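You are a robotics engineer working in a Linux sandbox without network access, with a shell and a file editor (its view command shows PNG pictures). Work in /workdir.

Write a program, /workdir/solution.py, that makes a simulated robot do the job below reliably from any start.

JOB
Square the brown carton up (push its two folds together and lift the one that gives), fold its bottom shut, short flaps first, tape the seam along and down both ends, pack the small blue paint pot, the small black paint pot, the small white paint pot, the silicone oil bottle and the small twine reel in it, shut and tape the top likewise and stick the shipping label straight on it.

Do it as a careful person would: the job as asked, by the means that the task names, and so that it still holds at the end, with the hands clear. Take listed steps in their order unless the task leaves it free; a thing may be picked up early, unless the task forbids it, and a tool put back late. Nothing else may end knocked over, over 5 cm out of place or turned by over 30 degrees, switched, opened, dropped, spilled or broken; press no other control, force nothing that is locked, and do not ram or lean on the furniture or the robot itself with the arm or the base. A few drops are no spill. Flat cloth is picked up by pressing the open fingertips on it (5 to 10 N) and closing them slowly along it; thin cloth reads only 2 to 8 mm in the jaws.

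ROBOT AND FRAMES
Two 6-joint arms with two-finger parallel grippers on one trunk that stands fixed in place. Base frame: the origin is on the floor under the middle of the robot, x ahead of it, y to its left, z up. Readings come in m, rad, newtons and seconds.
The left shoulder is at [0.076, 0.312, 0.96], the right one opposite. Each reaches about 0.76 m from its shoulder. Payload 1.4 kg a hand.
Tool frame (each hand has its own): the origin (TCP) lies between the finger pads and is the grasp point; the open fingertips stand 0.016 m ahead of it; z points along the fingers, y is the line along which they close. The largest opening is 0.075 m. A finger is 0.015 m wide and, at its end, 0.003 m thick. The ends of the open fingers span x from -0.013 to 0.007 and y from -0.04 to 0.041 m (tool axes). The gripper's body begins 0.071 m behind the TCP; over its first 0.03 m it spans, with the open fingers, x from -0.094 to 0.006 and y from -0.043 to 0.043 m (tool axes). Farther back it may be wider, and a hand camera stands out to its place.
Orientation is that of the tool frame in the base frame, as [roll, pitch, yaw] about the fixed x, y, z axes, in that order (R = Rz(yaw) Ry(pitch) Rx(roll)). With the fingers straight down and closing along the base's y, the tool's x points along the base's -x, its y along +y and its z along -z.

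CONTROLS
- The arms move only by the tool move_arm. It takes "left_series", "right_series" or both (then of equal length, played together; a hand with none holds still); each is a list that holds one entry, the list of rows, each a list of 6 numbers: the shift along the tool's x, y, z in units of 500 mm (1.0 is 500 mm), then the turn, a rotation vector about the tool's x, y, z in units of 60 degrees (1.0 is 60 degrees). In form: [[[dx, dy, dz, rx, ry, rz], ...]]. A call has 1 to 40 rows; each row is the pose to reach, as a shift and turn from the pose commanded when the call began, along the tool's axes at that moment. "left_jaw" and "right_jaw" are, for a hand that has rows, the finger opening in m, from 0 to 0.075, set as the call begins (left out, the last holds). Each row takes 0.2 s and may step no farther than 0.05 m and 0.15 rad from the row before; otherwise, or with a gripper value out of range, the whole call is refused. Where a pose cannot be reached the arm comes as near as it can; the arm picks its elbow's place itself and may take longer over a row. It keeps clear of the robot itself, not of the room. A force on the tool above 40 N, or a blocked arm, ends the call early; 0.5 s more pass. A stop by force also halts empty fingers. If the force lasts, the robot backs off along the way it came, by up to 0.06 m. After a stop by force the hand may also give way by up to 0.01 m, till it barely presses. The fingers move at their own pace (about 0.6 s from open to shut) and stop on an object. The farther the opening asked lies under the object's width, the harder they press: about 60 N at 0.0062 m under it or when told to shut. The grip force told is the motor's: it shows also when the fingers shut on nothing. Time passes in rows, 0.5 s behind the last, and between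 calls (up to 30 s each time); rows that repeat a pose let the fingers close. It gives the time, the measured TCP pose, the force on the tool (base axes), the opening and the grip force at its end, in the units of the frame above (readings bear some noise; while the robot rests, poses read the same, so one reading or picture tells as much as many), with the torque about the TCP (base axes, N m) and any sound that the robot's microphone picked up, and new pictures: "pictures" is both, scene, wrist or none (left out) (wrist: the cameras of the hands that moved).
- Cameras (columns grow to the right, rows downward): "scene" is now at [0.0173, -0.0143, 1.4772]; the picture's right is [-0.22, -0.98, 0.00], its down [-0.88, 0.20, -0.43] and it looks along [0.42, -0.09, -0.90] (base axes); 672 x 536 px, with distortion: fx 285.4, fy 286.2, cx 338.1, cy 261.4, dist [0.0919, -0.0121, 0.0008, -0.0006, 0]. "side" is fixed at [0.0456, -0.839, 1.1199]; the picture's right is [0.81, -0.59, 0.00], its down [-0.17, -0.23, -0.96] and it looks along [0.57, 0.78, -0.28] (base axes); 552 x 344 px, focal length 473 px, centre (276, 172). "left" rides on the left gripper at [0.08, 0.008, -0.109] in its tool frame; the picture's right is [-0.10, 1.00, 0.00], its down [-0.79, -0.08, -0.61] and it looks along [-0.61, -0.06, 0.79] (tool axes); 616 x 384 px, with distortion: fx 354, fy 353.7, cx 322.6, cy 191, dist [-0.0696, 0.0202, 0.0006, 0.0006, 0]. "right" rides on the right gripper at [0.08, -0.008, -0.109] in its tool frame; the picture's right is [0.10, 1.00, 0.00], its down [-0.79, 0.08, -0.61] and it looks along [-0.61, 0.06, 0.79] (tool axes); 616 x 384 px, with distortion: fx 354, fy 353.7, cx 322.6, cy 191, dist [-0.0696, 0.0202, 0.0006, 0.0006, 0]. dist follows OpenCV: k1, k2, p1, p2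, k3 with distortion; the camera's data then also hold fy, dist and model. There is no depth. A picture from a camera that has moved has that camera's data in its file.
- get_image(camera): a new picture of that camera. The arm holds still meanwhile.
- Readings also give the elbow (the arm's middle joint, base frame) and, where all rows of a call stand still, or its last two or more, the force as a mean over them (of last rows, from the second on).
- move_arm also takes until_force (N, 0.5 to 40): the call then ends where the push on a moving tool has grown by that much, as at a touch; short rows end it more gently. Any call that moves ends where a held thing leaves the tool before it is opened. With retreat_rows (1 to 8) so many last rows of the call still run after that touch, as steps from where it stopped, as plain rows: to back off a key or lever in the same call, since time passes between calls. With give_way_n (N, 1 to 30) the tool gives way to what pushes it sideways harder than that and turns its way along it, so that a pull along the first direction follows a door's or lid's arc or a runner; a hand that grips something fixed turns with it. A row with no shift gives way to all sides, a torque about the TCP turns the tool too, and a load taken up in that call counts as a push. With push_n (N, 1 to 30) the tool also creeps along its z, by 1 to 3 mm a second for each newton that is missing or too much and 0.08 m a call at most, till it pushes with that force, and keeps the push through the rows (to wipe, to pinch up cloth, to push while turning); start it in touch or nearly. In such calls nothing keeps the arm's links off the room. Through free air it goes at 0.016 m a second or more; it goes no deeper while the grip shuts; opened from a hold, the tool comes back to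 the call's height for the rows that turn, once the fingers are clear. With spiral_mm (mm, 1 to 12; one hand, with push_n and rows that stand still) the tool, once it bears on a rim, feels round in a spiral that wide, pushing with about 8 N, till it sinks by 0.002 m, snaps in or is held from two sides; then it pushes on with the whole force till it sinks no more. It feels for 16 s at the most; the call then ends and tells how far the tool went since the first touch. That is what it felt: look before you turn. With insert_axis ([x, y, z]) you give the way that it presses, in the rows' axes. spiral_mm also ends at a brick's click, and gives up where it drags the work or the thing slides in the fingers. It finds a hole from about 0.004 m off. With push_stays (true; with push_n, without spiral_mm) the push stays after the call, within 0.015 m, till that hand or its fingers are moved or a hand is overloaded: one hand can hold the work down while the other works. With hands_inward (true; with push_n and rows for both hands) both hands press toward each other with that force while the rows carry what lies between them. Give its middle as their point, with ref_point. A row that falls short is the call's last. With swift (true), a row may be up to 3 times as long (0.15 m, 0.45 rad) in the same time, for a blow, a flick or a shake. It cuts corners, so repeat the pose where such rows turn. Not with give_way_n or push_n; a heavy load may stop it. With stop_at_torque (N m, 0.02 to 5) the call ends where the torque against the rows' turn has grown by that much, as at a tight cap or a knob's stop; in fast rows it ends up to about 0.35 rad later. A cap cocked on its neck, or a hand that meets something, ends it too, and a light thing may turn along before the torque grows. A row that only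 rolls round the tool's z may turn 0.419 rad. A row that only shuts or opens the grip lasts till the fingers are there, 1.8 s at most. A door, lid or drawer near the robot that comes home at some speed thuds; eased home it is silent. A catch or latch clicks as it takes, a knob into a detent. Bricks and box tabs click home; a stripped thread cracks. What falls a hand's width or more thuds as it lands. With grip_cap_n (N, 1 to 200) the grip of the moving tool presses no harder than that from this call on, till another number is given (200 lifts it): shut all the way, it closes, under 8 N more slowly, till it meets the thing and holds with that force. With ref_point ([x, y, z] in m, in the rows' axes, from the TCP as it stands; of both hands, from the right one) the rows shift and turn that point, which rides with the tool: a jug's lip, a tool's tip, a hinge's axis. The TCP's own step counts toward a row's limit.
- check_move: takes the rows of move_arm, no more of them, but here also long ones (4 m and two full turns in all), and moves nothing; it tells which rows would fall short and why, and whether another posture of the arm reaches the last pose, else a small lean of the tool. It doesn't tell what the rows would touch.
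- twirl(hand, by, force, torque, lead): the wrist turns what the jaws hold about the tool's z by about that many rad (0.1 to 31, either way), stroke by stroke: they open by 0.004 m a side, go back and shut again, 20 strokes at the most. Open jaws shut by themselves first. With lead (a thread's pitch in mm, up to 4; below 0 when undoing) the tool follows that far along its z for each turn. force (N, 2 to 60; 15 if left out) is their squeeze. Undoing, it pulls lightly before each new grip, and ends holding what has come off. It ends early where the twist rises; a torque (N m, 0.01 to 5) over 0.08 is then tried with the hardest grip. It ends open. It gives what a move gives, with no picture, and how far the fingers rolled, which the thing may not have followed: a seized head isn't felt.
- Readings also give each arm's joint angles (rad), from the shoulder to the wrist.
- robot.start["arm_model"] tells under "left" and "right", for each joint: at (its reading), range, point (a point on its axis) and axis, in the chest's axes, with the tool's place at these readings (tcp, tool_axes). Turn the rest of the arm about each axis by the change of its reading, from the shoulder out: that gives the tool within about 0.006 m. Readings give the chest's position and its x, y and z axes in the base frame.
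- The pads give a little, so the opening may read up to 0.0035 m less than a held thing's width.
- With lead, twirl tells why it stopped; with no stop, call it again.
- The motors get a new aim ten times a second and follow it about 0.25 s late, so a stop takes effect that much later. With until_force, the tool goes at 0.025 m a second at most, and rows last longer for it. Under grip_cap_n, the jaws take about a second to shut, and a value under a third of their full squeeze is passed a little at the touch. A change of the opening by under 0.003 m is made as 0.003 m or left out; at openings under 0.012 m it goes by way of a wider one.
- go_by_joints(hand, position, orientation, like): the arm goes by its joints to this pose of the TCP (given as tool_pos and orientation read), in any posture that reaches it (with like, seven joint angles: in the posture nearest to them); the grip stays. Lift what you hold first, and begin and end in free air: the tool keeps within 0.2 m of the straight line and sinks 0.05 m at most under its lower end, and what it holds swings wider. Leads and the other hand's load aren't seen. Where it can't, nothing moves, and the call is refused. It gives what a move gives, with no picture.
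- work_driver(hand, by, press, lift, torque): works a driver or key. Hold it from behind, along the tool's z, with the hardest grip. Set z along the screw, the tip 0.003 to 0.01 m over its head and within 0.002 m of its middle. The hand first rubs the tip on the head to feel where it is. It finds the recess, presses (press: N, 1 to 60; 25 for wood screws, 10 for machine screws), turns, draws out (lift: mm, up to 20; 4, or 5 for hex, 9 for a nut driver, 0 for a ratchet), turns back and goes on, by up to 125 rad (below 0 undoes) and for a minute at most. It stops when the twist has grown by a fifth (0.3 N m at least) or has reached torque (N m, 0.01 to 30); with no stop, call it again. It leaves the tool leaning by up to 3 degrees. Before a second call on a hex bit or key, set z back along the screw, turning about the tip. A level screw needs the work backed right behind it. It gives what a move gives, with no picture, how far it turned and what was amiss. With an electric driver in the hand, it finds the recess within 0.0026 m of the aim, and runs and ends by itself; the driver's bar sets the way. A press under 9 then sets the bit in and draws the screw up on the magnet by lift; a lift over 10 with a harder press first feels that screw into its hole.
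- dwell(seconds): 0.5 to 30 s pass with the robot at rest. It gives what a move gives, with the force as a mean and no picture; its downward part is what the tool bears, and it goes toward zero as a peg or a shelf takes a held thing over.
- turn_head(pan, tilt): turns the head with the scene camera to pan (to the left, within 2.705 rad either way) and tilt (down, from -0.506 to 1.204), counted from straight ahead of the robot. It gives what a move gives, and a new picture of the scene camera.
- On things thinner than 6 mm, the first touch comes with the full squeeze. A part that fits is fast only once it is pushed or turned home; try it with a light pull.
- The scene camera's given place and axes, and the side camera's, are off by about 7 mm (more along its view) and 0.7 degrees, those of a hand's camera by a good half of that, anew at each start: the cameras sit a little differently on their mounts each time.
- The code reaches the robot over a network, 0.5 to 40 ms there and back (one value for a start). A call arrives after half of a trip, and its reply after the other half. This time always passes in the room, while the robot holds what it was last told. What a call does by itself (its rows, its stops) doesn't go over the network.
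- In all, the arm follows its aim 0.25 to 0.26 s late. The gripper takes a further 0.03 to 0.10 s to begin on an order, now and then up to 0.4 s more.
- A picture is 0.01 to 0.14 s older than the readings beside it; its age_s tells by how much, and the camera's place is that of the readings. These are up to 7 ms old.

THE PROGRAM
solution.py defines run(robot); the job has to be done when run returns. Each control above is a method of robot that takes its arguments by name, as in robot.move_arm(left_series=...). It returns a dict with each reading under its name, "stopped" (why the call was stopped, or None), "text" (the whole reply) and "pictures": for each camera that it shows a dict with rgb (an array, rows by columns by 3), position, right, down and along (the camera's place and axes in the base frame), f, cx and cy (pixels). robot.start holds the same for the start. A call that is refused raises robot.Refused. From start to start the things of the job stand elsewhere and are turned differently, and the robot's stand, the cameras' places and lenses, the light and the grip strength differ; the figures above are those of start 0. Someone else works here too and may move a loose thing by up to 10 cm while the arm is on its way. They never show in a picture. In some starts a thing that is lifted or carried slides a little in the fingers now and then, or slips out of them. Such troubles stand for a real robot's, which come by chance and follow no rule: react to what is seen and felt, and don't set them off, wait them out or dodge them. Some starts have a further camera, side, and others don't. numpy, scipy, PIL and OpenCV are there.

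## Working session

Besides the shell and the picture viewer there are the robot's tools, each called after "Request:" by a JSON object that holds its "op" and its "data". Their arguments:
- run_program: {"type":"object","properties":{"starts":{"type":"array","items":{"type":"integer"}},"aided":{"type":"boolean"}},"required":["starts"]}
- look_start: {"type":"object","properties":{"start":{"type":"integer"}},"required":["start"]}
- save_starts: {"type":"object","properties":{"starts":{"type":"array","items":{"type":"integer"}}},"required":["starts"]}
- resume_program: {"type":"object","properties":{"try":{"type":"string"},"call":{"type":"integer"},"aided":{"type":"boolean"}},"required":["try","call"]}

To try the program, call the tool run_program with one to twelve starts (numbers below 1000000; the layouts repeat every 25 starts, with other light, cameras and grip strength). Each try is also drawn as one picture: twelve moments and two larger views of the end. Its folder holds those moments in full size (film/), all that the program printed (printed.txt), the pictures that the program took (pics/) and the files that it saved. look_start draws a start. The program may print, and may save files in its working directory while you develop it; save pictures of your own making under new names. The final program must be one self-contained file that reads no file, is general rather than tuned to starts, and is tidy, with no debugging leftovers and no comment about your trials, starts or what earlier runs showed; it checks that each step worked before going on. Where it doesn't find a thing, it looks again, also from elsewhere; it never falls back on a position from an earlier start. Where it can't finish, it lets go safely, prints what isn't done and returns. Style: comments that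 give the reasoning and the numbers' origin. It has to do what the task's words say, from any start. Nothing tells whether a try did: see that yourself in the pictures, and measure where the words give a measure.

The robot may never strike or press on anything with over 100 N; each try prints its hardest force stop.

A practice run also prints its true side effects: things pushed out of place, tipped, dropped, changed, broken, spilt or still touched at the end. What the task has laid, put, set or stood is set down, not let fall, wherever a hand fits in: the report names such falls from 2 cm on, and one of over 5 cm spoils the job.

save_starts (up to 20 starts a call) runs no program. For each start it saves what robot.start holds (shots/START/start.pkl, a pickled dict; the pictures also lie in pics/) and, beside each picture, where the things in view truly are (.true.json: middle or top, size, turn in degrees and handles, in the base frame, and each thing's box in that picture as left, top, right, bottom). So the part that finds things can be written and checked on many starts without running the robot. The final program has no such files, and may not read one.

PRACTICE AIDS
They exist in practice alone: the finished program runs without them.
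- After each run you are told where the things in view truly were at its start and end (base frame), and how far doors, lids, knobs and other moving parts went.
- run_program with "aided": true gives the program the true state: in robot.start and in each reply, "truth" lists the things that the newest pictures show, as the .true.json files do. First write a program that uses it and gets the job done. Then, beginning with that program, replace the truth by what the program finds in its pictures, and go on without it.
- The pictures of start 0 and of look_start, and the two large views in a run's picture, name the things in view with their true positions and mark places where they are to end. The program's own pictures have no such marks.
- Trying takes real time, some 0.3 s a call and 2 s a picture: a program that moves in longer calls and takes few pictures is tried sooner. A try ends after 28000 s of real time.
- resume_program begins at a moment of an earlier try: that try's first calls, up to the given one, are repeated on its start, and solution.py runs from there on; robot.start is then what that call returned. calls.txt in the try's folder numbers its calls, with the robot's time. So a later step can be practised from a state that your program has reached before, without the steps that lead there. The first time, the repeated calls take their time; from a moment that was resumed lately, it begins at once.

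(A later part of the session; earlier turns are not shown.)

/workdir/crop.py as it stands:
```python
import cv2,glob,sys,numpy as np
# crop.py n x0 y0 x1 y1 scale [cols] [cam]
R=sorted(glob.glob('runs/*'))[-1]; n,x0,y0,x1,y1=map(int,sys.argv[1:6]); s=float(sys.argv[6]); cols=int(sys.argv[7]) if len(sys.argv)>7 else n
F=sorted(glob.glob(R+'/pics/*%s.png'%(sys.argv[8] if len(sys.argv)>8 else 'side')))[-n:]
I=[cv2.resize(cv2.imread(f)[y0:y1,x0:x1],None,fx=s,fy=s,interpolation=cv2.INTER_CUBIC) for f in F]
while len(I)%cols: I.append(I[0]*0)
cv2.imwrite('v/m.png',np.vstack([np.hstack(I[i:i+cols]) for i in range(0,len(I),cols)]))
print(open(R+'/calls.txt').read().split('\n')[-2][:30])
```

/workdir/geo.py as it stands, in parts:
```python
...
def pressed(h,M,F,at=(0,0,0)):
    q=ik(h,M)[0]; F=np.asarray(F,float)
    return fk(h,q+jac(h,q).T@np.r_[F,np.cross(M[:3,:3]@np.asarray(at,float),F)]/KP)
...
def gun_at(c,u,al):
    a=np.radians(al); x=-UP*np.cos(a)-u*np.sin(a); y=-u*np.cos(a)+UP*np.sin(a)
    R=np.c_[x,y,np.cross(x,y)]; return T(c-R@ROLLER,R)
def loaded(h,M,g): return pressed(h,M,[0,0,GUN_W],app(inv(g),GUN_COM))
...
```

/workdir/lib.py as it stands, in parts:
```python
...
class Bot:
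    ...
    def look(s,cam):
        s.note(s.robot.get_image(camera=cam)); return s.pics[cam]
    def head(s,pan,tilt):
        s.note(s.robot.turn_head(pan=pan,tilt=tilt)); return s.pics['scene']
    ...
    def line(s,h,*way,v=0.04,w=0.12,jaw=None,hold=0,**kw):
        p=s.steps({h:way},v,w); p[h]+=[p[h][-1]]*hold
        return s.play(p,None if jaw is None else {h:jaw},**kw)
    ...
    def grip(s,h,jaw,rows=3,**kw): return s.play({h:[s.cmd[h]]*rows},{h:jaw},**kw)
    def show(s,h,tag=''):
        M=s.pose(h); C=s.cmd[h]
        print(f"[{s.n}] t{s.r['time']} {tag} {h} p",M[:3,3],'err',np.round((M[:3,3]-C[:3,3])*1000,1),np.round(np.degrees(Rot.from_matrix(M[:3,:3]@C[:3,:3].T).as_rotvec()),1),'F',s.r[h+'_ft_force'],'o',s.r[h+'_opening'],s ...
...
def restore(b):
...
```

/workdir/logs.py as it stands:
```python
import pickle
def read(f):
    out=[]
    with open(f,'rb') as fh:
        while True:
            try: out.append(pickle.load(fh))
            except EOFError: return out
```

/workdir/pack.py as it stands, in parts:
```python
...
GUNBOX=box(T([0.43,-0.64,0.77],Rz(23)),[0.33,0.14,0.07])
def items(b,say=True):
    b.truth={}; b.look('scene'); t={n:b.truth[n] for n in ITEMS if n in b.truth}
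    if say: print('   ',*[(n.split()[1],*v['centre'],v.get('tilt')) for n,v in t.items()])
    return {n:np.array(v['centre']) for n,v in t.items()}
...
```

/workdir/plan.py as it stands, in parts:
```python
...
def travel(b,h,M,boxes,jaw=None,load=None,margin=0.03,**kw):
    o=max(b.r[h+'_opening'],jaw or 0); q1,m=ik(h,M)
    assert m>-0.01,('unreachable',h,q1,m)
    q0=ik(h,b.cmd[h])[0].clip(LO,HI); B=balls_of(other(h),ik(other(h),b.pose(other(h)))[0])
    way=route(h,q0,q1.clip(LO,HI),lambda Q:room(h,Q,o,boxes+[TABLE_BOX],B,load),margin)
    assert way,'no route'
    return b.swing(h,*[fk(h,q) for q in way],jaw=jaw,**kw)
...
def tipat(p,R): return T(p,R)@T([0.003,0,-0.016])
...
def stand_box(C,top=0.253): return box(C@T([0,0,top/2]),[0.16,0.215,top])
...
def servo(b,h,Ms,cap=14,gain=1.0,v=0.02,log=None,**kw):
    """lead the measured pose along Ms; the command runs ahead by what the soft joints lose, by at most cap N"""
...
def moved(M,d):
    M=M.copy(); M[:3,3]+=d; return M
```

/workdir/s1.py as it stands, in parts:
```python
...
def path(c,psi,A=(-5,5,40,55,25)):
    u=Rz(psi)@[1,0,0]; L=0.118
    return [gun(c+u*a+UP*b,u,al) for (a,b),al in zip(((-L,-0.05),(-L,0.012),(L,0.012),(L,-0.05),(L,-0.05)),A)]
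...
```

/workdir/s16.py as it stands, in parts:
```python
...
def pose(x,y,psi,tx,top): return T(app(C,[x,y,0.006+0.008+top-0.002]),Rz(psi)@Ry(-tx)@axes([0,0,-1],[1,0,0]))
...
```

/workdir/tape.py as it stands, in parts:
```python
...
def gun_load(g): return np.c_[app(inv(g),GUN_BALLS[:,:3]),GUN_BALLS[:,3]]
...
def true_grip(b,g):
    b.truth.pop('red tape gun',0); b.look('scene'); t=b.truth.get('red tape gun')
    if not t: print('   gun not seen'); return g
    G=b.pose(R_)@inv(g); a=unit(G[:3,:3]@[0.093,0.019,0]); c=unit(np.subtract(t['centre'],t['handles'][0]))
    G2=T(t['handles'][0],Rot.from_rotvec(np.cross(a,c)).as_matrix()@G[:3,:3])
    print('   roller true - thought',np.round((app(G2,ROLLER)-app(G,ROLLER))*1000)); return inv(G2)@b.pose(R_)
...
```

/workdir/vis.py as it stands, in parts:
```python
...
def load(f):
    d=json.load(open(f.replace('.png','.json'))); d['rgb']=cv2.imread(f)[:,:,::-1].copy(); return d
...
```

```bash
cd /workdir; R=runs/066_start15; cat $R/out.txt | cut -c1-260; python3 crop.py 8 150 40 420 320 0.9 4
```

```text
restored from /workdir/runs/059_start15/log.pkl
  wring 6 0 [np.float64(0.19), np.float64(0.12)]
[5] t810.0  left p [ 0.368 -0.227  0.823] err [-37.9 -15.3 -10.4] [ 0.9  3.7 -5.4] F [-7.1, 1.7, -0.1] o 0.0 27.2 
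[5] t810.0  right p [ 0.558 -0.239  0.83 ] err [43.3  1.5  6.8] [ 1.1 -9.8 -0.2] F [6.6, -0.4, 0.1] o 0.0 38.8 
[6] t815.3  left p [ 0.503 -0.146  0.832] err [ 6.4 18.5 -6.5] [2.7 1.  3.8] F [-1.8, 5.3, -0.4] o 0.0 27.5 
[6] t815.3  right p [ 0.482 -0.311  0.829] err [  6.8 -21.   -2.6] [-3.5 -0.7 -1.8] F [0.5, -4.6, 1.0] o 0.0 39.2 
   C [ 0.467 -0.227  0.839] -87 bb=89.9 fb=89.9 lb=89.7 bt=90.1 ft=90.1 lt=102.3 rt=89.8 lw=87.5 rw=87.5
  wring 3 -1 [np.float64(0.22), np.float64(0.11)]
[12] t827.5  left p [ 0.338 -0.193  0.816] err [-40.3  -8.  -17.7] [ 2.3  4.6 -5.3] F [-7.6, 3.3, 1.3] o 0.0 27.4 
[12] t827.5  right p [ 0.585 -0.221  0.827] err [42.7 -4.1  7.3] [ 0.6 -9.5 -0.9] F [4.8, -0.8, -0.6] o 0.0 38.5 
[13] t831.8  left p [ 0.466 -0.111  0.831] err [ -2.9  17.1 -12.7] [2.9 2.2 2.8] F [-3.7, 6.0, 0.9] o 0.0 27.6 
[13] t831.8  right p [ 0.48  -0.333  0.825] err [  5.5 -18.5  -4.2] [-3.5 -0.4 -0.8] F [2.3, -4.8, -1.5] o 0.0 39.2 
   C [ 0.451 -0.225  0.839] 10 bb=89.9 fb=89.9 lb=89.7 bt=90.1 ft=90.0 lt=102.3 rt=89.8 lw=87.5 rw=87.5
   C [ 0.451 -0.225  0.839] 10 bb=89.9 fb=89.9 lb=89.7 bt=90.1 ft=90.0 lt=102.3 rt=89.8 lw=87.5 rw=87.5
   l off [ 0. -2. 16.] F [-2.3, 2.8, 10.1]
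[19] t843.6  left p [ 0.431 -0.15   0.875] err [ 20.4 -30.1  50.9] [-8.2 -6.5 -0.4] F [0.6, 0.4, 7.9] o 0.0451 0.0 
[23] t847.9  right p [ 0.365 -0.605  0.766] err [2.3 0.9 6.2] [-0.2 -1.2 -0.5] F [-0.5, 1.8, 0.4] o 0.0218 50.5 
   C [ 0.451 -0.225  0.839] 10 bb=89.9 fb=89.9 lb=89.7 bt=90.1 ft=90.0 lt=102.3 rt=89.8 lw=87.5 rw=87.5
   r off [0. 1. 1.] F [0.5, -0.5, -3.8]
   roller true - thought [-23.  16.   1.]
   r off [ 0.  1. -1.] F [-0.4, -0.4, -3.1]
(0 3.4 -1 -118 43) (0 6.0 2 -116 46) (0 5.2 2 -116 46) (0 4.6 -5 -112 50) (0 3.9 -1 -112 65) (0 4.1 0 -112 75) (0 3.9 0 -112 85) 
(0 2.8 2 -113 96) (0 2.3 1 -113 98) (0 2.0 2 -112 104) (0 2.3 4 -107 111) (0 0.8 3 -95 116) (45 2.5 -5 -79 116) (60 4.1 -4 -84 116) (80 4.8 -3 -99 116) (90 6.0 -3 -98 115) 
(90 6.0 -1 -85 115) (90 6.0 0 -67 115) (90 4.9 0 -51 114) 
   C [ 0.446 -0.223  0.839] 8 bt=90.3 ft=90.0 lt=102.3 rt=90.0 lw=87.5 rw=87.5
(90 4.8 -1 -37 114) (90 5.5 -1 -21 114) (90 3.3 -1 -5 114) (90 5.2 1 3 113) (90 4.9 3 23 113) (90 4.2 3 38 113) 
   C [ 0.446 -0.223  0.839] 8 bt=90.1 ft=90.0 lt=102.3 rt=89.8 lw=87.5 rw=87.5
897 891.1 s get_image
```

View /workdir/v/m.png

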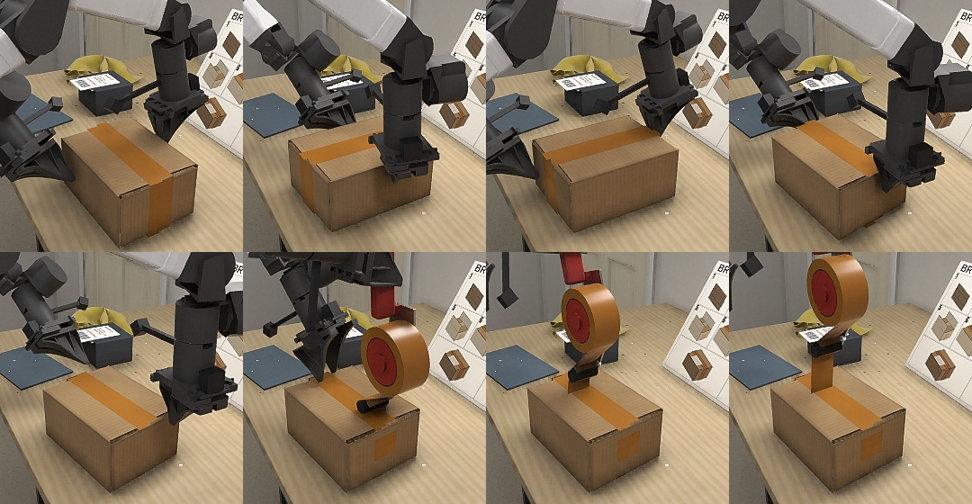

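```bash
cd /workdir; python3 crop.py 2 220 130 380 300 3 2; ls runs/066_start15/pics | tail -12 | tr '\n' ' '
```

```text
897 891.1 s get_image
965_scene.json 965_scene.png 966_left.json 966_left.png 967_side.json 967_side.png 977_side.json 977_side.png 979_side.json 979_side.png 980_scene.json 980_scene.png 
```

View /workdir/v/m.png

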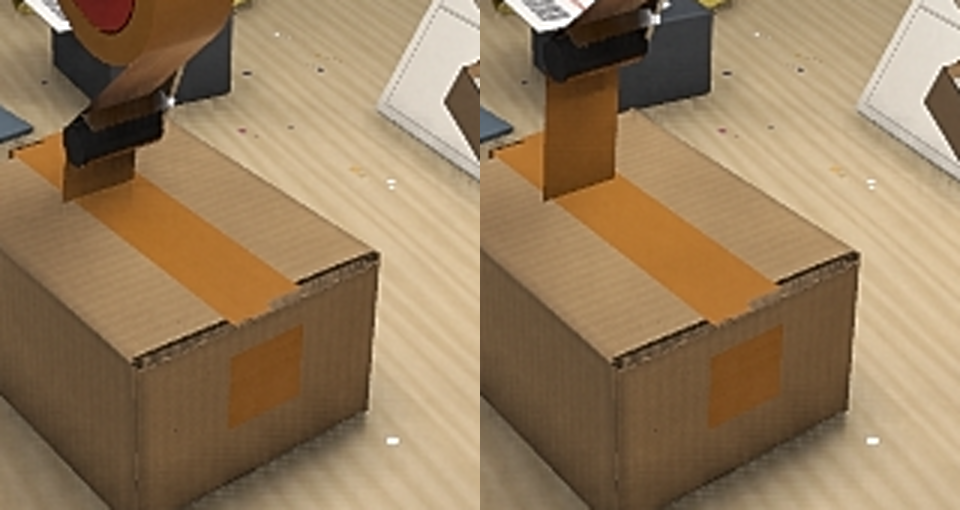

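```bash
cd /workdir; tail -8 runs/066_start15/calls.txt | cut -c1-60; cat > solution.py <<'E'
import sys; sys.path.insert(0,'/workdir')
from pack import *
def run(robot):
    sys.stdout=open('out.txt','w',buffering=1)
    b=Bot(robot); restore(b); H=0.101; end='top'; h=R_
    C=T([0.446,-0.223,0.74],Rz(8)); u=C[:3,1]; g=true_grip(b,GG); A=lambda y,z,al:loaded(h,gun_at(app(C,[0,y,z]),u,al)@g,g)
    print(app(inv(C),app(b.pose(h)@inv(g),ROLLER)))
    for y,z,al in ((0.04,0.15,15),(0.05,0.15,0),(0.05,0.15,-15),(0.05,0.15,-30),(0.05,0.15,15),(0.05,0.15,35),(0.05,0.15,55),(0.05,0.19,20),(0.05,0.23,10),(0.0,0.25,0),(-0.06,0.25,0),(-0.12,0.25,0)):
        M=A(y,z,al); print(y,z,al,round(ik(h,M)[1],2),end=' ')
        if ik(h,M)[1]>0: r=b.line(h,M,v=0.015); print(r['right_ft_force'],r.get('sound',''),[k for k in r if k not in robot.start]); b.look('side')
E
```

```text
890 886.0 s move_arm
891 887.3 s move_arm
892 888.4 s move_arm
893 890.0 s move_arm
894 890.0 s get_image
895 891.1 s move_arm
896 891.1 s get_image
897 891.1 s get_image
```

Request:
{"op": "resume_program", "data": {"try": "066_start15", "call": 894, "aided": true}}

```text
start 15: the program ran to its end; ended at 910 s after 25 calls; force stops 0; side effects: pk gun is still touched; picture: runs/067_start15/film.png
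truly, at the start (base frame, m): brown carton middle [0.475, -0.122, 0.742], turned -90.0 degrees; small blue paint pot middle [0.383, 0.095, 0.776], turned 95.0 degrees; brown carton inside top [0.43, -0.122, 0.821], turned -90.0 degrees; small black paint pot middle [0.366, 0.171, 0.776], turned 103.0 degrees; small white paint pot middle [0.349, 0.247, 0.776], turned 111.0 degrees; silicone oil bottle middle [0.454, 0.144, 0.783], turned 103.0 degrees; small twine reel middle [0.434, 0.232, 0.772], turned -77.0 degrees; shipping label middle [0.589, 0.14, 0.815], turned -90.0 degrees; brown carton left bottom flap middle [0.389, -0.094, 0.748], turned to 0.0 degrees (shut 90.0, open 0.0); brown carton front bottom flap middle [0.385, -0.122, 0.742], turned to 0.0 degrees (shut 90.0, open 0.0); brown carton left wall middle [0.475, -0.094, 0.748], turned to 2.0 degrees (shut 90.0, open 0.0); brown carton back bottom flap middle [0.385, -0.277, 0.751], turned to 0.0 degrees (shut 90.0, open 0.0); brown carton right bottom flap middle [0.389, -0.305, 0.744], turned to -0.0 degrees (shut 90.0, open 0.0); brown carton back wall middle [0.475, -0.277, 0.751], turned to 178.0 degrees (shut 90.0, open 0.0); brown carton right wall middle [0.475, -0.305, 0.744], turned to 2.0 degrees (shut 90.0, open 0.0); brown carton left top flap middle [0.561, -0.094, 0.748], turned to 0.0 degrees (shut 90.0, open 0.0)
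truly, at the end (base frame, m): brown carton middle [0.368, -0.237, 0.792], turned 98.0 degrees; shipping label middle [0.589, 0.14, 0.815], turned -90.0 degrees; red tape gun middle [0.47, -0.393, 1.127], turned 50.0 degrees; order board middle [0.407, 0.18, 0.743], turned 102.0 degrees; label feeder middle [0.615, 0.14, 0.777], turned -90.0 degrees; yellow towel middle [0.685, 0.336, 0.762], its own corners [[0.629, 0.38, 0.741], [0.591, 0.296, 0.768], [0.617, 0.269, 0.741], [0.825, 0.274, 0.743]], 28% lying open; brown carton left top flap middle [0.454, -0.29, 0.831], turned to 102.3 degrees (shut 90.0, open 0.0); brown carton right wall middle [0.431, -0.117, 0.792], turned to 87.5 degrees (shut 90.0, open 0.0); brown carton front top flap middle [0.407, -0.231, 0.843], turned to 90.0 degrees (shut 90.0, open 0.0); brown carton back top flap middle [0.485, -0.214, 0.843], turned to 90.1 degrees (shut 90.0, open 0.0); brown carton left wall middle [0.461, -0.328, 0.792], turned to 87.5 degrees (shut 90.0, open 0.0); brown carton right top flap middle [0.438, -0.155, 0.839], turned to 89.8 degrees (shut 90.0, open 0.0); brown carton back wall middle [0.524, -0.208, 0.792], turned to 92.5 degrees (shut 90.0, open 0.0)
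truly, parts that move: brown carton left bottom flap turns from 90 (shut) to 0 (open) degrees: 0 at the start, 0 to 89.7 on the way, 89.7 at the end; brown carton front bottom flap turns from 90 (shut) to 0 (open) degrees: 0 at the start, 0 to 90 on the way, 90 at the end; brown carton left wall turns from 90 (shut) to 0 (open) degrees: 2 at the start, 2 to 87.5 on the way, 87.5 at the end; brown carton back bottom flap turns from 90 (shut) to 0 (open) degrees: 0 at the start, 0 to 90 on the way, 90 at the end; brown carton right bottom flap turns from 90 (shut) to 0 (open) degrees: -0 at the start, -0 to -0 on the way, -0 at the end; brown carton back wall turns from 90 (shut) to 0 (open) degrees: 178 at the start, 92.5 to 178 on the way, 92.5 at the end; brown carton right wall turns from 90 (shut) to 0 (open) degrees: 2 at the start, 2 to 87.5 on the way, 87.5 at the end; brown carton left top flap turns from 90 (shut) to 0 (open) degrees: 0 at the start, 0 to 102.5 on the way, 102.3 at the end
```

```bash
cd /workdir; cat runs/067_start15/out.txt | cut -c1-200; python3 crop.py 12 190 60 390 260 1.0 6
```

```text
restored from /workdir/runs/066_start15/log.pkl
   roller true - thought [-27.  19.  -3.]
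[0.    0.039 0.14 ]
0.04 0.15 15 0.96 [-1.8, -1.2, -5.5]  ["right joints allow a turn about the tool's z of"]
0.05 0.15 0 0.91 [-0.3, 1.1, -2.5]  ["right joints allow a turn about the tool's z of"]
0.05 0.15 -15 0.84 [0.6, 0.9, -2.7]  ["right joints allow a turn about the tool's z of"]
0.05 0.15 -30 0.76 [0.5, 0.6, -2.5]  ["right joints allow a turn about the tool's z of"]
0.05 0.15 15 0.97 [-0.2, -1.0, -5.0]  ["right joints allow a turn about the tool's z of"]
0.05 0.15 35 0.69 [-0.8, -0.6, -3.7]  ["right joints allow a turn about the tool's z of"]
0.05 0.15 55 0.48 [-1.4, -3.2, -4.8]  ["right joints allow a turn about the tool's z of"]
0.05 0.19 20 0.93 [-0.5, 0.4, -4.7]  ["right joints allow a turn about the tool's z of"]
0.05 0.23 10 1.13 [0.8, -0.4, -5.4]  ["right joints allow a turn about the tool's z of", 'heard']
0.0 0.25 0 1.25 [0.2, 0.5, -4.6]  ["right joints allow a turn about the tool's z of"]
-0.06 0.25 0 1.24 [-1.5, 0.1, -5.8]  ["right joints allow a turn about the tool's z of"]
-0.12 0.25 0 1.11 [-1.8, 0.7, -6.7]  ["right joints allow a turn about the tool's z of"]
919 909.6 s get_image
```

View /workdir/v/m.png

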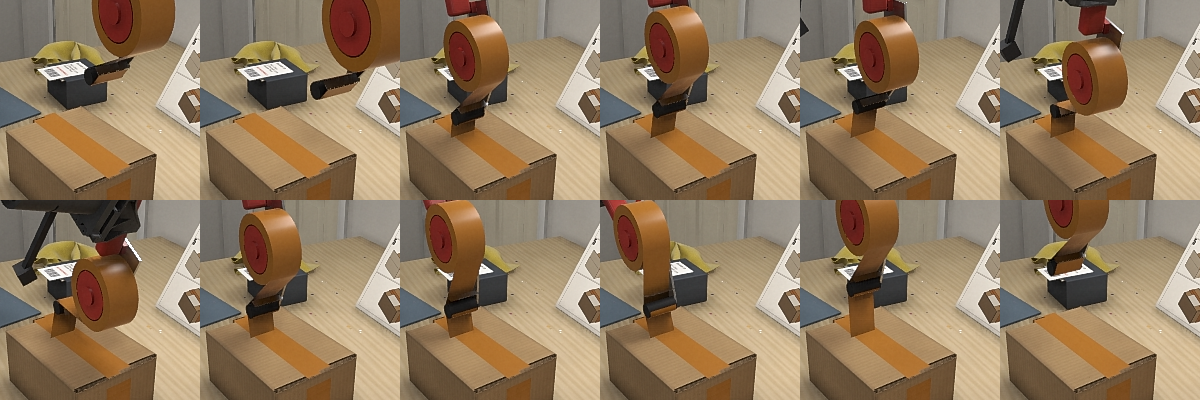

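```bash
cd /workdir; python3 - <<'E'
import logs,glob
for f in sorted(glob.glob('runs/*/log.pkl')):
    try: L=logs.read(f)
    except Exception as e: continue
    for e in L:
        if 'heard' in e['r']: print(f[5:8],e['r']['time'],e['r']['heard'])
E
python3 - <<'E'
import cv2,glob,numpy as np
F=['runs/067_start15/pics/'+f for f in sorted(__import__('os').listdir('runs/067_start15/pics'),key=lambda s:int(s.split('_')[0])) if f.endswith('side.png')]
print(F[-12:][:2])
I=[cv2.resize(cv2.imread(f)[60:230,220:350],None,fx=2.6,fy=2.6,interpolation=cv2.INTER_CUBIC) for f in (F[-9],F[-6],F[-3])]
cv2.imwrite('v/m.png',np.hstack(I))
E
```

```text
043 288.1 rip
043 291.2 rip
044 294.4 rip
044 296.3 rip
044 302.4 snap, rip
044 305.0 rip
045 313.5 rip
045 314.6 rip
045 315.7 rip
045 316.9 rip
045 318.0 rip
045 332.5 snap
051 726.3 rip
051 741.7 snap
054 731.9 rip
054 733.4 rip
054 735.9 rip
054 750.4 rip
054 754.1 snap
055 731.3 rip, snap, rip
055 732.0 snap, rip
055 732.9 snap, rip
055 734.0 rip
055 736.4 rip
055 741.3 rip
055 747.3 rip
055 755.3 rip
055 757.9 rip
055 759.2 rip
055 760.6 rip
055 761.9 rip
055 764.5 rip
056 731.2 rip, snap, rip
056 733.2 rip
056 741.3 rip
056 743.3 rip
056 744.3 rip
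056 754.0 rip
056 755.1 rip
056 757.9 rip
056 759.2 rip
056 760.7 rip
056 762.0 rip
056 763.3 rip
056 766.0 rip
056 772.8 snap
056 776.4 rip
056 778.4 rip
056 783.1 snap
057 731.3 rip, snap, rip
057 733.1 rip
057 744.7 rip
057 745.6 snap, rip
057 747.8 rip
057 750.6 rip
057 783.8 snap
057 814.3 thud
058 731.5 rip
058 734.2 snap, rip
058 735.1 rip
058 737.4 rip
058 744.6 rip
058 747.5 rip
058 754.2 rip
058 755.5 rip
058 757.0 rip
058 759.8 rip
058 761.3 rip
058 762.9 rip
058 764.2 rip
058 765.5 rip
058 768.4 rip
058 781.8 snap
066 861.9 rip
066 864.6 snap, rip
066 872.3 snap, rip
066 875.0 rip
066 876.1 rip
066 883.8 rip
066 884.9 rip
066 886.0 rip
066 887.3 rip
066 888.4 rip
067 905.2 snap
['runs/067_start15/pics/983_side.png', 'runs/067_start15/pics/985_side.png']
```

View /workdir/v/m.png

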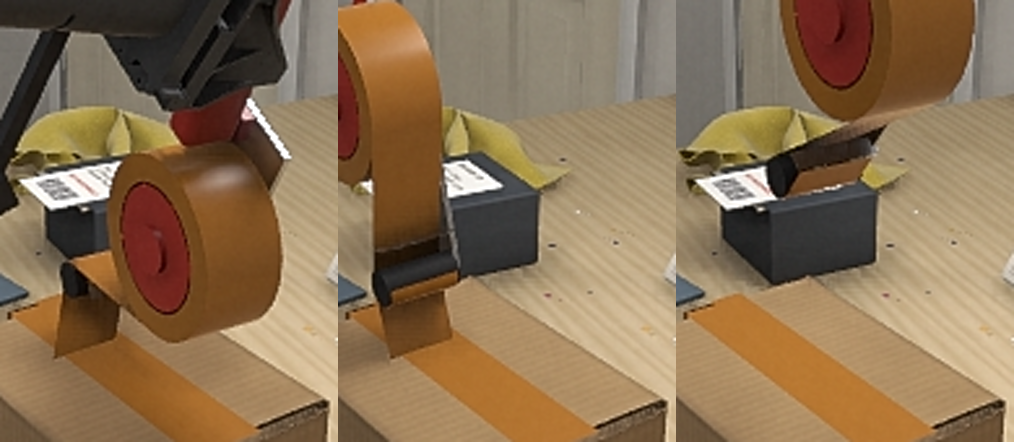

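```bash
cd /workdir; python3 - <<'E'
import json,glob
t=json.load(open(glob.glob('shots/15/pics/*scene*.true.json')[0]))
t=t if isinstance(t,list) else t.get('things',t)
for x in t:
    if any(k in x['name'] for k in('label','gun','board')): print(x)
E
cat > label.py <<'E'
from pack import *
def lab(b,cam='scene'):
    b.truth.pop('shipping label',0); b.look(cam); t=b.truth.get('shipping label'); print('   label',t and {k:v for k,v in t.items() if k in('centre','yaw','tilt','corners')}); return t
def gun_park(b,G,g,boxes):
    h=R_; travel(b,h,loaded(h,moved(G@g,UP*0.1),g),boxes,load=gun_load(g),margin=0.02)
    b.line(h,loaded(h,moved(G@g,UP*0.02),g),v=0.02); b.line(h,G@g,v=0.01); b.grip(h,0.06); b.line(h,moved(G@g,UP*0.1))
E
cat > solution.py <<'E'
import sys; sys.path.insert(0,'/workdir')
from label import *
def run(robot):
    sys.stdout=open('out.txt','w',buffering=1)
    b=Bot(robot); restore(b); H=0.101; end='top'
    C=T([0.446,-0.223,0.74],Rz(8)); boxes=[ITEMS15[1],stand_box(C,H)]
    gun_park(b,T([0.347,-0.615,0.769],Rz(23)),GG,boxes); boxes.append(GUNBOX)
    b.head(-0.1,0.95); t=lab(b); A=T(t['centre'],Rz(t['yaw']+90))
    best=max(((min(ik(L,T(app(A,[x,0,0]),A[:3,:3]@aim(0,tl,r)))[1] for x in(-0.1,-0.045)),tl,r) for tl in (74,78,82) for r in (90,-90)),key=lambda x:min(x[0],0.1)+x[1]/1000); print(best)
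    R=A[:3,:3]@aim(0,best[1],best[2]); P=lambda x,z=0:T(app(A,[x,0,z]),R)
    travel(b,L,P(-0.11,0.01),boxes,jaw=0.04,margin=0.015); servo(b,L,[P(-0.1)]*2); b.look(L); b.look('side')
    servo(b,L,[P(-0.07),P(-0.052),P(-0.052)]); b.look(L); b.look('side'); b.grip(L,0,grip_cap_n=15); b.show(L); lab(b); b.look(L); b.look('side')
    for x,z in ((-0.06,0.015),(-0.08,0.04),(-0.12,0.06),(-0.16,0.08)):
        r=b.line(L,P(x,z),v=0.01); b.show(L,r.get('heard','')); lab(b); b.look('side')
    b.look(L)
E
```

```text
{'name': 'shipping label', 'centre': [0.589, 0.14, 0.815], 'size': [0.076, 0.114, 0.0], 'yaw': -90.0, 'tilt': 0, 'foot_top_z': [0.814, 0.816], 'box': [259, 238, 285, 268]}
```

Request:
{"op": "resume_program", "data": {"try": "067_start15", "call": 919, "aided": true}}

```text
start 15: the program ran to its end; ended at 940 s after 34 calls; force stops 0; side effects: pk label is still touched; picture: runs/068_start15/film.png
truly, at the start (base frame, m): brown carton middle [0.475, -0.122, 0.742], turned -90.0 degrees; small blue paint pot middle [0.383, 0.095, 0.776], turned 95.0 degrees; brown carton inside top [0.43, -0.122, 0.821], turned -90.0 degrees; small black paint pot middle [0.366, 0.171, 0.776], turned 103.0 degrees; small white paint pot middle [0.349, 0.247, 0.776], turned 111.0 degrees; silicone oil bottle middle [0.454, 0.144, 0.783], turned 103.0 degrees; small twine reel middle [0.434, 0.232, 0.772], turned -77.0 degrees; shipping label middle [0.589, 0.14, 0.815], turned -90.0 degrees; brown carton left bottom flap middle [0.389, -0.094, 0.748], turned to 0.0 degrees (shut 90.0, open 0.0); brown carton front bottom flap middle [0.385, -0.122, 0.742], turned to 0.0 degrees (shut 90.0, open 0.0); brown carton left wall middle [0.475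, -0.094, 0.748], turned to 2.0 degrees (shut 90.0, open 0.0); brown carton back bottom flap middle [0.385, -0.277, 0.751], turned to 0.0 degrees (shut 90.0, open 0.0); brown carton right bottom flap middle [0.389, -0.305, 0.744], turned to -0.0 degrees (shut 90.0, open 0.0); brown carton back wall middle [0.475, -0.277, 0.751], turned to 178.0 degrees (shut 90.0, open 0.0); brown carton right wall middle [0.475, -0.305, 0.744], turned to 2.0 degrees (shut 90.0, open 0.0); brown carton left top flap middle [0.561, -0.094, 0.748], turned to 0.0 degrees (shut 90.0, open 0.0)
truly, at the end (base frame, m): brown carton middle [0.368, -0.237, 0.792], turned 98.0 degrees; shipping label middle [0.502, 0.141, 0.846], turned -90.0 degrees; red tape gun middle [0.431, -0.574, 0.769], turned 20.0 degrees; order board middle [0.407, 0.18, 0.743], turned 102.0 degrees; label feeder middle [0.594, 0.141, 0.777], turned -90.0 degrees; brown carton right wall middle [0.431, -0.117, 0.792], turned to 87.5 degrees (shut 90.0, open 0.0); brown carton right top flap middle [0.438, -0.155, 0.839], turned to 89.8 degrees (shut 90.0, open 0.0); brown carton left wall middle [0.461, -0.328, 0.792], turned to 87.5 degrees (shut 90.0, open 0.0); red painting t-shirt middle [0.656, -0.729, 0.775], its own corners (two of the hem, then the upper outer ends) [[0.596, -0.753, 0.741], [0.647, -0.706, 0.741], [0.762, -0.74, 0.741], [0.68, -0.768, 0.741]], the middle of its top edge [0.672, -0.751, 0.816], 17% lying open; yellow towel middle [0.685, 0.336, 0.762], its own corners [[0.629, 0.38, 0.741], [0.591, 0.296, 0.768], [0.617, 0.269, 0.741], [0.825, 0.274, 0.743]], 28% lying open; brown carton left top flap middle [0.454, -0.29, 0.831], turned to 102.3 degrees (shut 90.0, open 0.0); brown carton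 back top flap middle [0.485, -0.214, 0.843], turned to 90.1 degrees (shut 90.0, open 0.0); brown carton back wall middle [0.524, -0.208, 0.792], turned to 92.5 degrees (shut 90.0, open 0.0); brown carton front top flap middle [0.407, -0.231, 0.843], turned to 90.0 degrees (shut 90.0, open 0.0)
truly, parts that move: brown carton left bottom flap turns from 90 (shut) to 0 (open) degrees: 0 at the start, 0 to 0 on the way, 0 at the end; brown carton front bottom flap turns from 90 (shut) to 0 (open) degrees: 0 at the start, 0 to 90 on the way, 90 at the end; brown carton left wall turns from 90 (shut) to 0 (open) degrees: 2 at the start, 2 to 87.5 on the way, 87.5 at the end; brown carton back bottom flap turns from 90 (shut) to 0 (open) degrees: 0 at the start, 0 to 90 on the way, 90 at the end; brown carton right bottom flap turns from 90 (shut) to 0 (open) degrees: -0 at the start, -0 to -0 on the way, -0 at the end; brown carton back wall turns from 90 (shut) to 0 (open) degrees: 178 at the start, 92.5 to 178 on the way, 92.5 at the end; brown carton right wall turns from 90 (shut) to 0 (open) degrees: 2 at the start, 2 to 87.5 on the way, 87.5 at the end; brown carton left top flap turns from 90 (shut) to 0 (open) degrees: 0 at the start, 0 to 102.3 on the way, 102.3 at the end
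```

```bash
cd /workdir; sed -i "s|F=sorted(glob.glob(R+'/pics/\*%s.png'%(sys.argv\[8\] if len(sys.argv)>8 else 'side')))|F=sorted(glob.glob(R+'/pics/*%s.png'%(sys.argv[8] if len(sys.argv)>8 else 'side')),key=lambda s:int(s.split('/')[-1].split('_')[0]))|" crop.py; cat runs/068_start15/out.txt | cut -c1-200; python3 crop.py 4 0 0 616 384 0.45 4 left; cp v/m.png v/a.png; python3 crop.py 7 160 70 320 200 1.0 7; python3 - <<'E'
import cv2,numpy as np
a=cv2.imread('/workdir/v/a.png'); b=cv2.imread('/workdir/v/m.png'); b=cv2.resize(b,(a.shape[1],int(b.shape[0]*a.shape[1]/b.shape[1]))); cv2.imwrite('/workdir/v/m.png',np.vstack([a,b]))
E
```

```text
restored from /workdir/runs/067_start15/log.pkl
   label {'centre': [0.589, 0.14, 0.815], 'yaw': -90.0, 'tilt': 0}
(np.float64(0.1187015648503904), 78, 90)
   l off [ 1.  1. -0.] F [-0.7, 0.2, 0.3]
   l off [ 2. -1.  3.] F [-1.3, 1.1, 2.2]
[12] t934.0  left p [0.537 0.139 0.824] err [-1.6 -4.3 19.6] [-1.5 -3.7  1.2] F [-7.4, 0.2, 6.3] o 0.0224 10.6 
   label {'centre': [0.589, 0.14, 0.815], 'yaw': -90.0, 'tilt': 0}
[13] t935.2  left p [0.529 0.14  0.832] err [ 0.4 -0.5  2.4] [-0.5 -1.3  0.9] F [0.4, 0.1, 0.0] o 0.0101 0.3 
   label {'centre': [0.589, 0.14, 0.815], 'yaw': -90.0, 'tilt': 0}
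[14] t936.5  left p [0.513 0.141 0.839] err [  4.    0.6 -15.8] [-0.5  2.1 -1. ] F [9.2, -0.9, -6.7] o 0.005 16.7 
   label {'centre': [0.574, 0.141, 0.817], 'yaw': -90.0, 'tilt': 0}
[15] t938.1  left p [0.47  0.139 0.87 ] err [ 0.8 -1.2 -4.8] [ 0.3  0.8 -0.1] F [1.4, -0.7, 0.7] o 0.0003 51.3 
   label {'centre': [0.546, 0.141, 0.833], 'yaw': -90.0, 'tilt': 20}
[16] t939.6  left p [0.43  0.139 0.891] err [ 0.8 -0.7 -3.6] [ 0.4  0.4 -0.2] F [0.4, 0.4, -1.1] o 0.0003 51.0 
   label {'centre': [0.502, 0.141, 0.846], 'yaw': -90.0, 'tilt': 31}
953 939.7 s get_image
953 939.7 s get_image
```

View /workdir/v/m.png

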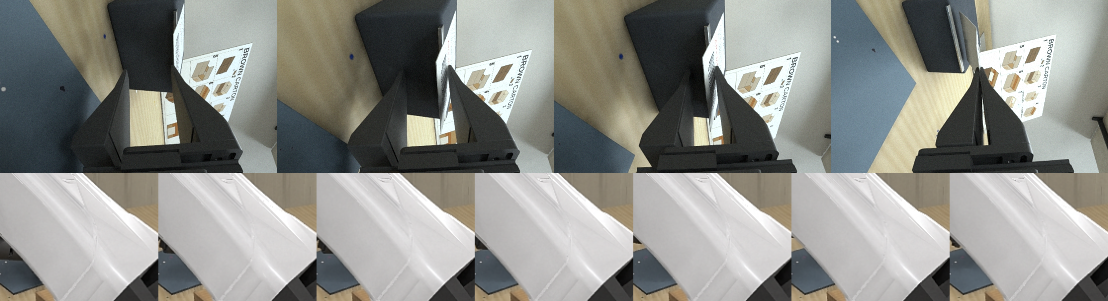

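```bash
cd /workdir; python3 - <<'E'
import cv2,glob,numpy as np,json
from vis import *
R='runs/068_start15/pics/'; key=lambda s:int(s.split('/')[-1].split('_')[0])
F=sorted(glob.glob(R+'*left.png'),key=key)[-4:]
a=[cv2.resize(cv2.imread(f)[0:230,200:480],None,fx=1.5,fy=1.5,interpolation=cv2.INTER_CUBIC) for f in (F[1],F[3])]
s=cv2.imread(sorted(glob.glob('runs/067_start15/pics/*side.png'),key=key)[-1])[110:165,210:290]; s=cv2.resize(s,(380,345),interpolation=cv2.INTER_CUBIC)
cv2.imwrite('v/m.png',np.hstack(a+[s]))
for f in glob.glob('shots/*/pics/*.true.json'):
    t=json.load(open(f)); t=t if isinstance(t,list) else t.get('things',t)
    for x in t:
        if 'feeder' in x['name']: print(x); raise SystemExit
E
python3 - <<'E'
import sys; sys.path.insert(0,'/workdir')
import logs
L=logs.read('/workdir/runs/068_start15/log.pkl')
for e in L[::-1]:
    t=[x for x in e['r'].get('truth',[]) if 'feeder' in x['name']]
    if t: print(t); break
E
```

```text
{'name': 'label feeder', 'centre': [0.594, 0.155, 0.777], 'size': [0.12, 0.118, 0.075], 'yaw': -105.0, 'tilt': 0, 'foot_top_z': [0.74, 0.815], 'box': [227, 114, 290, 167]}
[{'name': 'label feeder', 'centre': [0.594, 0.141, 0.777], 'size': [0.12, 0.118, 0.075], 'yaw': -90.0, 'tilt': 0, 'foot_top_z': [0.74, 0.815]}]
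```

View /workdir/v/m.png

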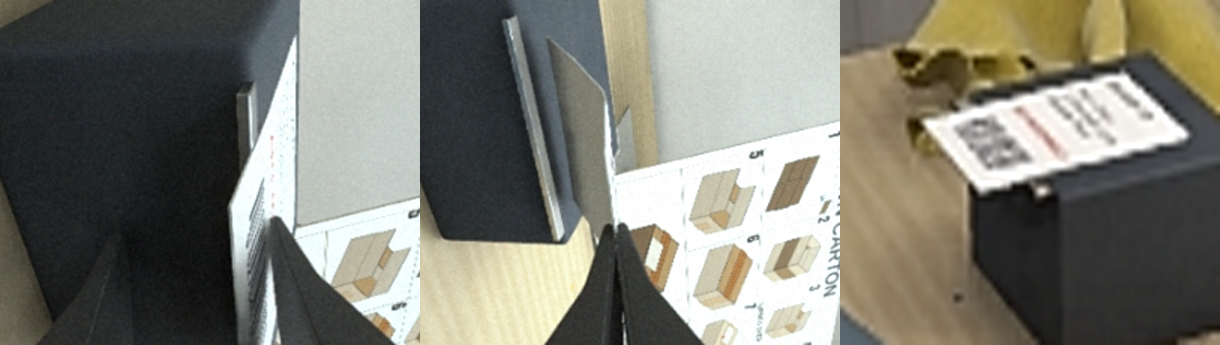

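```bash
cd /workdir; sed -n '924,930p' runs/068_start15/calls.txt | cut -c1-50|tr '\n' ';'; cat > solution.py <<'E'
import sys; sys.path.insert(0,'/workdir')
from label import *
def run(robot):
    sys.stdout=open('out.txt','w',buffering=1)
    b=Bot(robot); restore(b); H=0.101; end='top'
    C=T([0.446,-0.223,0.74],Rz(8)); boxes=[ITEMS15[1],stand_box(C,H),GUNBOX]
    RP=lambda x,y,z:tipat(app(C,[x,y,H+0.003+z]),C[:3,:3]@aim(40,20,90))
    travel(b,R_,RP(0.02,-0.15,0.08),boxes,jaw=0.04)
    b.head(-0.1,0.95); t=lab(b); A=T(t['centre'],Rz(t['yaw']+90))
    R=A[:3,:3]@aim(0,78,90); P=lambda x,z=0:T(app(A,[x,0,z+0.015]),R)
    travel(b,L,P(-0.11,0.01),boxes,jaw=0.03,margin=0.015); servo(b,L,[P(-0.1)]*2)
    servo(b,L,[P(-0.075),P(-0.065),P(-0.065)]); b.look(L); b.grip(L,0,grip_cap_n=200); b.show(L); lab(b); b.look(L); b.look('side')
    for x,z in ((-0.07,0.015),(-0.09,0.04),(-0.15,0.08)):
        r=b.line(L,P(x,z),v=0.01); b.show(L,r.get('heard','')); lab(b)
    b.look('side'); b.look(L)
    Q=lambda y,z,t=70:tipat(app(C,[-0.022,y,H+0.003+z]),C[:3,:3]@aim(-90,t,90))
    b.line(L,T([0.42,0.05,0.95],aim(-45,72,90)),Q(0.05,0.11),v=0.02); b.head(-0.3,1.0); lab(b); b.look('side')
    for y,z in ((0.04,0.08),(0.04,0.06),(0.046,0.04),(0.05,0.025),(0.05,0.015)):
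        servo(b,L,[Q(y,z)],cap=5); lab(b); b.look('side')
    b.look(L)
E
```

```text
924 920.2 s move_arm;925 921.5 s turn_head;926 921.5 s get_image;927 924.3 s move_arm;928 925.0 s move_arm;929 925.7 s move_arm;930 925.7 s get_image;
```

Request:
{"op": "resume_program", "data": {"try": "068_start15", "call": 924, "aided": true}}

```text
start 15: the program ran to its end; ended at 948 s after 42 calls; force stops 0; side effects: pk label is still touched; picture: runs/069_start15/film.png
truly, at the start (base frame, m): brown carton middle [0.475, -0.122, 0.742], turned -90.0 degrees; small blue paint pot middle [0.383, 0.095, 0.776], turned 95.0 degrees; brown carton inside top [0.43, -0.122, 0.821], turned -90.0 degrees; small black paint pot middle [0.366, 0.171, 0.776], turned 103.0 degrees; small white paint pot middle [0.349, 0.247, 0.776], turned 111.0 degrees; silicone oil bottle middle [0.454, 0.144, 0.783], turned 103.0 degrees; small twine reel middle [0.434, 0.232, 0.772], turned -77.0 degrees; shipping label middle [0.589, 0.14, 0.815], turned -90.0 degrees; brown carton left bottom flap middle [0.389, -0.094, 0.748], turned to 0.0 degrees (shut 90.0, open 0.0); brown carton front bottom flap middle [0.385, -0.122, 0.742], turned to 0.0 degrees (shut 90.0, open 0.0); brown carton left wall middle [0.475, -0.094, 0.748], turned to 2.0 degrees (shut 90.0, open 0.0); brown carton back bottom flap middle [0.385, -0.277, 0.751], turned to 0.0 degrees (shut 90.0, open 0.0); brown carton right bottom flap middle [0.389, -0.305, 0.744], turned to -0.0 degrees (shut 90.0, open 0.0); brown carton back wall middle [0.475, -0.277, 0.751], turned to 178.0 degrees (shut 90.0, open 0.0); brown carton right wall middle [0.475, -0.305, 0.744], turned to 2.0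 degrees (shut 90.0, open 0.0); brown carton left top flap middle [0.561, -0.094, 0.748], turned to 0.0 degrees (shut 90.0, open 0.0)
truly, at the end (base frame, m): brown carton middle [0.369, -0.238, 0.793], turned 98.0 degrees; shipping label middle [0.427, -0.2, 0.854], turned -172.0 degrees; brown carton right top flap middle [0.439, -0.156, 0.839], turned to 89.8 degrees (shut 90.0, open 0.0); brown carton right wall middle [0.432, -0.118, 0.792], turned to 87.5 degrees (shut 90.0, open 0.0); brown carton front top flap middle [0.408, -0.232, 0.843], turned to 90.0 degrees (shut 90.0, open 0.0); brown carton back top flap middle [0.486, -0.215, 0.843], turned to 90.1 degrees (shut 90.0, open 0.0); brown carton back wall middle [0.525, -0.209, 0.792], turned to 92.5 degrees (shut 90.0, open 0.0); brown carton left top flap middle [0.455, -0.291, 0.831], turned to 102.3 degrees (shut 90.0, open 0.0); brown carton left wall middle [0.462, -0.329, 0.792], turned to 87.5 degrees (shut 90.0, open 0.0); red tape gun middle [0.437, -0.577, 0.769], turned 19.0 degrees; order board middle [0.407, 0.18, 0.743], turned 102.0 degrees; label feeder middle [0.615, 0.14, 0.777], turned -90.0 degrees; carton leaflet middle [0.855, -0.21, 0.873], turned -90.0 degrees; red painting t-shirt middle [0.656, -0.729, 0.775], its own corners (two of the hem, then the upper outer ends) [[0.596, -0.753, 0.741], [0.647, -0.706, 0.741], [0.762, -0.74, 0.741], [0.68, -0.768, 0.741]], the middle of its top edge [0.672, -0.751, 0.816], 17% lying open
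truly, parts that move: brown carton left bottom flap turns from 90 (shut) to 0 (open) degrees: 0 at the start, 0 to 0 on the way, 0 at the end; brown carton front bottom flap turns from 90 (shut) to 0 (open) degrees: 0 at the start, 0 to 90 on the way, 90 at the end; brown carton left wall turns from 90 (shut) to 0 (open) degrees: 2 at the start, 2 to 87.5 on the way, 87.5 at the end; brown carton back bottom flap turns from 90 (shut) to 0 (open) degrees: 0 at the start, 0 to 90 on the way, 90 at the end; brown carton right bottom flap turns from 90 (shut) to 0 (open) degrees: -0 at the start, -0 to -0 on the way, -0 at the end; brown carton back wall turns from 90 (shut) to 0 (open) degrees: 178 at the start, 92.5 to 178 on the way, 92.5 at the end; brown carton right wall turns from 90 (shut) to 0 (open) degrees: 2 at the start, 2 to 87.5 on the way, 87.5 at the end; brown carton left top flap turns from 90 (shut) to 0 (open) degrees: 0 at the start, 0 to 102.3 on the way, 102.3 at the end
```

```bash
cd /workdir; cat runs/069_start15/out.txt | cut -c1-150 | sed "s/'centre': //;s/'//g"; python3 crop.py 6 200 110 350 260 1.3 6;  cp v/m.png v/a.png; python3 crop.py 4 150 0 500 300 0.8 4 left; python3 - <<'E'
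import cv2,numpy as np
a=cv2.imread('/workdir/v/a.png'); b=cv2.imread('/workdir/v/m.png'); b=cv2.resize(b,(a.shape[1],int(b.shape[0]*a.shape[1]/b.shape[1]))); cv2.imwrite('/workdir/v/m.png',np.vstack([a,b]))
E
```

```text
NOT RESTORED
   label {[0.589, 0.14, 0.815], yaw: -90.0, tilt: 0}
   l off [ 1. -2.  1.] F [-0.5, 0.2, 0.7]
   l off [ 0.  1. -3.] F [0.1, -0.5, -0.2]
[8] t933.5  left p [0.527 0.14  0.839] err [ 3.5 -1.7 20.4] [-1.4 -4.   0. ] F [-1.6, -0.9, 1.9] o 0.0003 50.6 
   label {[0.59, 0.14, 0.82], yaw: -90.0, tilt: 0}
[9] t934.7  left p [0.522 0.142 0.848] err [2.7 1.7 3. ] [-0.2 -1.3  0.3] F [2.5, -0.4, -0.9] o 0.0003 51.2 
   label {[0.584, 0.143, 0.824], yaw: -90.0, tilt: 10}
[10] t936.0  left p [0.502 0.14  0.874] err [3.1 0.1 4.2] [-0.1 -1.3 -0.5] F [1.6, 0.1, -2.3] o 0.0003 50.6 
   label {[0.561, 0.141, 0.838], yaw: -91.0, tilt: 25}
[11] t938.1  left p [0.441 0.14  0.914] err [2.3 0.4 4.1] [-0.  -1.3 -0.6] F [1.3, -0.9, -0.9] o 0.0003 51.8 
   label {[0.499, 0.141, 0.875], yaw: -91.0, tilt: 29}
   label {[0.425, -0.184, 0.918], yaw: -171.0, tilt: 38}
   l off [-5.  3.  2.] F [-1.2, 2.1, 1.5]
   label {[0.422, -0.195, 0.88], yaw: -172.0, tilt: 39}
   l off [-2.  2.  6.] F [0.0, -0.1, -0.1]
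   label {[0.425, -0.202, 0.872], yaw: -172.0, tilt: 29}
   l off [-1. -2. 11.] F [0.6, -0.7, 1.0]
   label {[0.425, -0.204, 0.864], yaw: -172.0, tilt: 19}
   l off [ 0. -1.  6.] F [1.1, -0.4, -0.8]
   label {[0.426, -0.199, 0.854], yaw: -172.0, tilt: 3}
   l off [ 1. -1. 15.] F [-1.8, 1.3, 2.8]
   label {[0.427, -0.2, 0.854], yaw: -172.0, tilt: 3}
966 947.9 s get_image
966 947.9 s get_image
```

View /workdir/v/m.png

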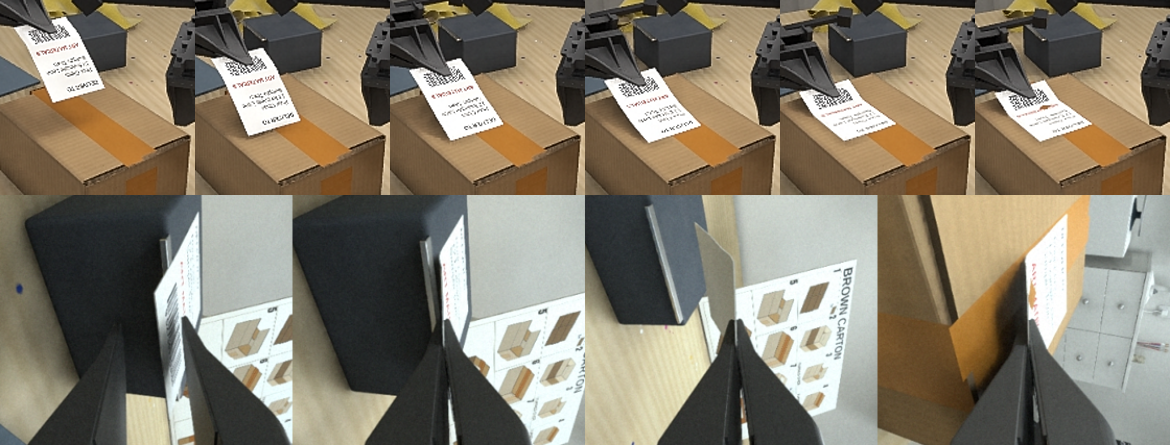

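```bash
cd /workdir; cat > solution.py <<'E'
import sys; sys.path.insert(0,'/workdir')
from label import *
def run(robot):
    sys.stdout=open('out.txt','w',buffering=1)
    b=Bot(robot); restore(b); H=0.101; end='top'
    C=T([0.447,-0.224,0.74],Rz(8)); boxes=[ITEMS15[1],stand_box(C,H),GUNBOX]
    RP=lambda x,y,z,F=0:pressed(R_,tipat(app(C,[x,y,H+0.003+z]),C[:3,:3]@aim(90,15,0)),-UP*F,[0,0,0.016])
    print(ik(R_,RP(-0.02,-0.02,0)),ik(R_,RP(-0.02,0.07,0)))
    travel(b,R_,RP(-0.02,-0.02,0.04),boxes,jaw=0.035,margin=0.015); servo(b,R_,[RP(-0.02,-0.02,0.02)]); r=b.line(R_,RP(-0.02,-0.02,0,7),v=0.01); b.show(R_,r.get('heard','')); lab(b); b.look('side')
    r=b.line(R_,RP(-0.02,0.01,0,7),v=0.006); b.show(R_,r.get('heard','')); lab(b); b.look('side')
    b.grip(L,0.006); lab(b); M=b.cmd[L]; b.look('side')
    for d in (0.015,0.03,0.06): r=b.line(L,moved(M,C[:3,1]*d+UP*d*0.2),v=0.005); b.show(L,r.get('heard','')); lab(b)
    b.look('side'); b.line(L,moved(M,[0,0.2,0.1]))
    r=b.line(R_,RP(-0.02,0.075,0,7),v=0.006); b.show(R_,r.get('heard','')); lab(b); b.look('side')
    r=b.line(R_,RP(-0.02,0.075,0.04),RP(0,-0.2,0.1)); print(lab(b)); b.look('side')
E
```

```text
(no output)
```

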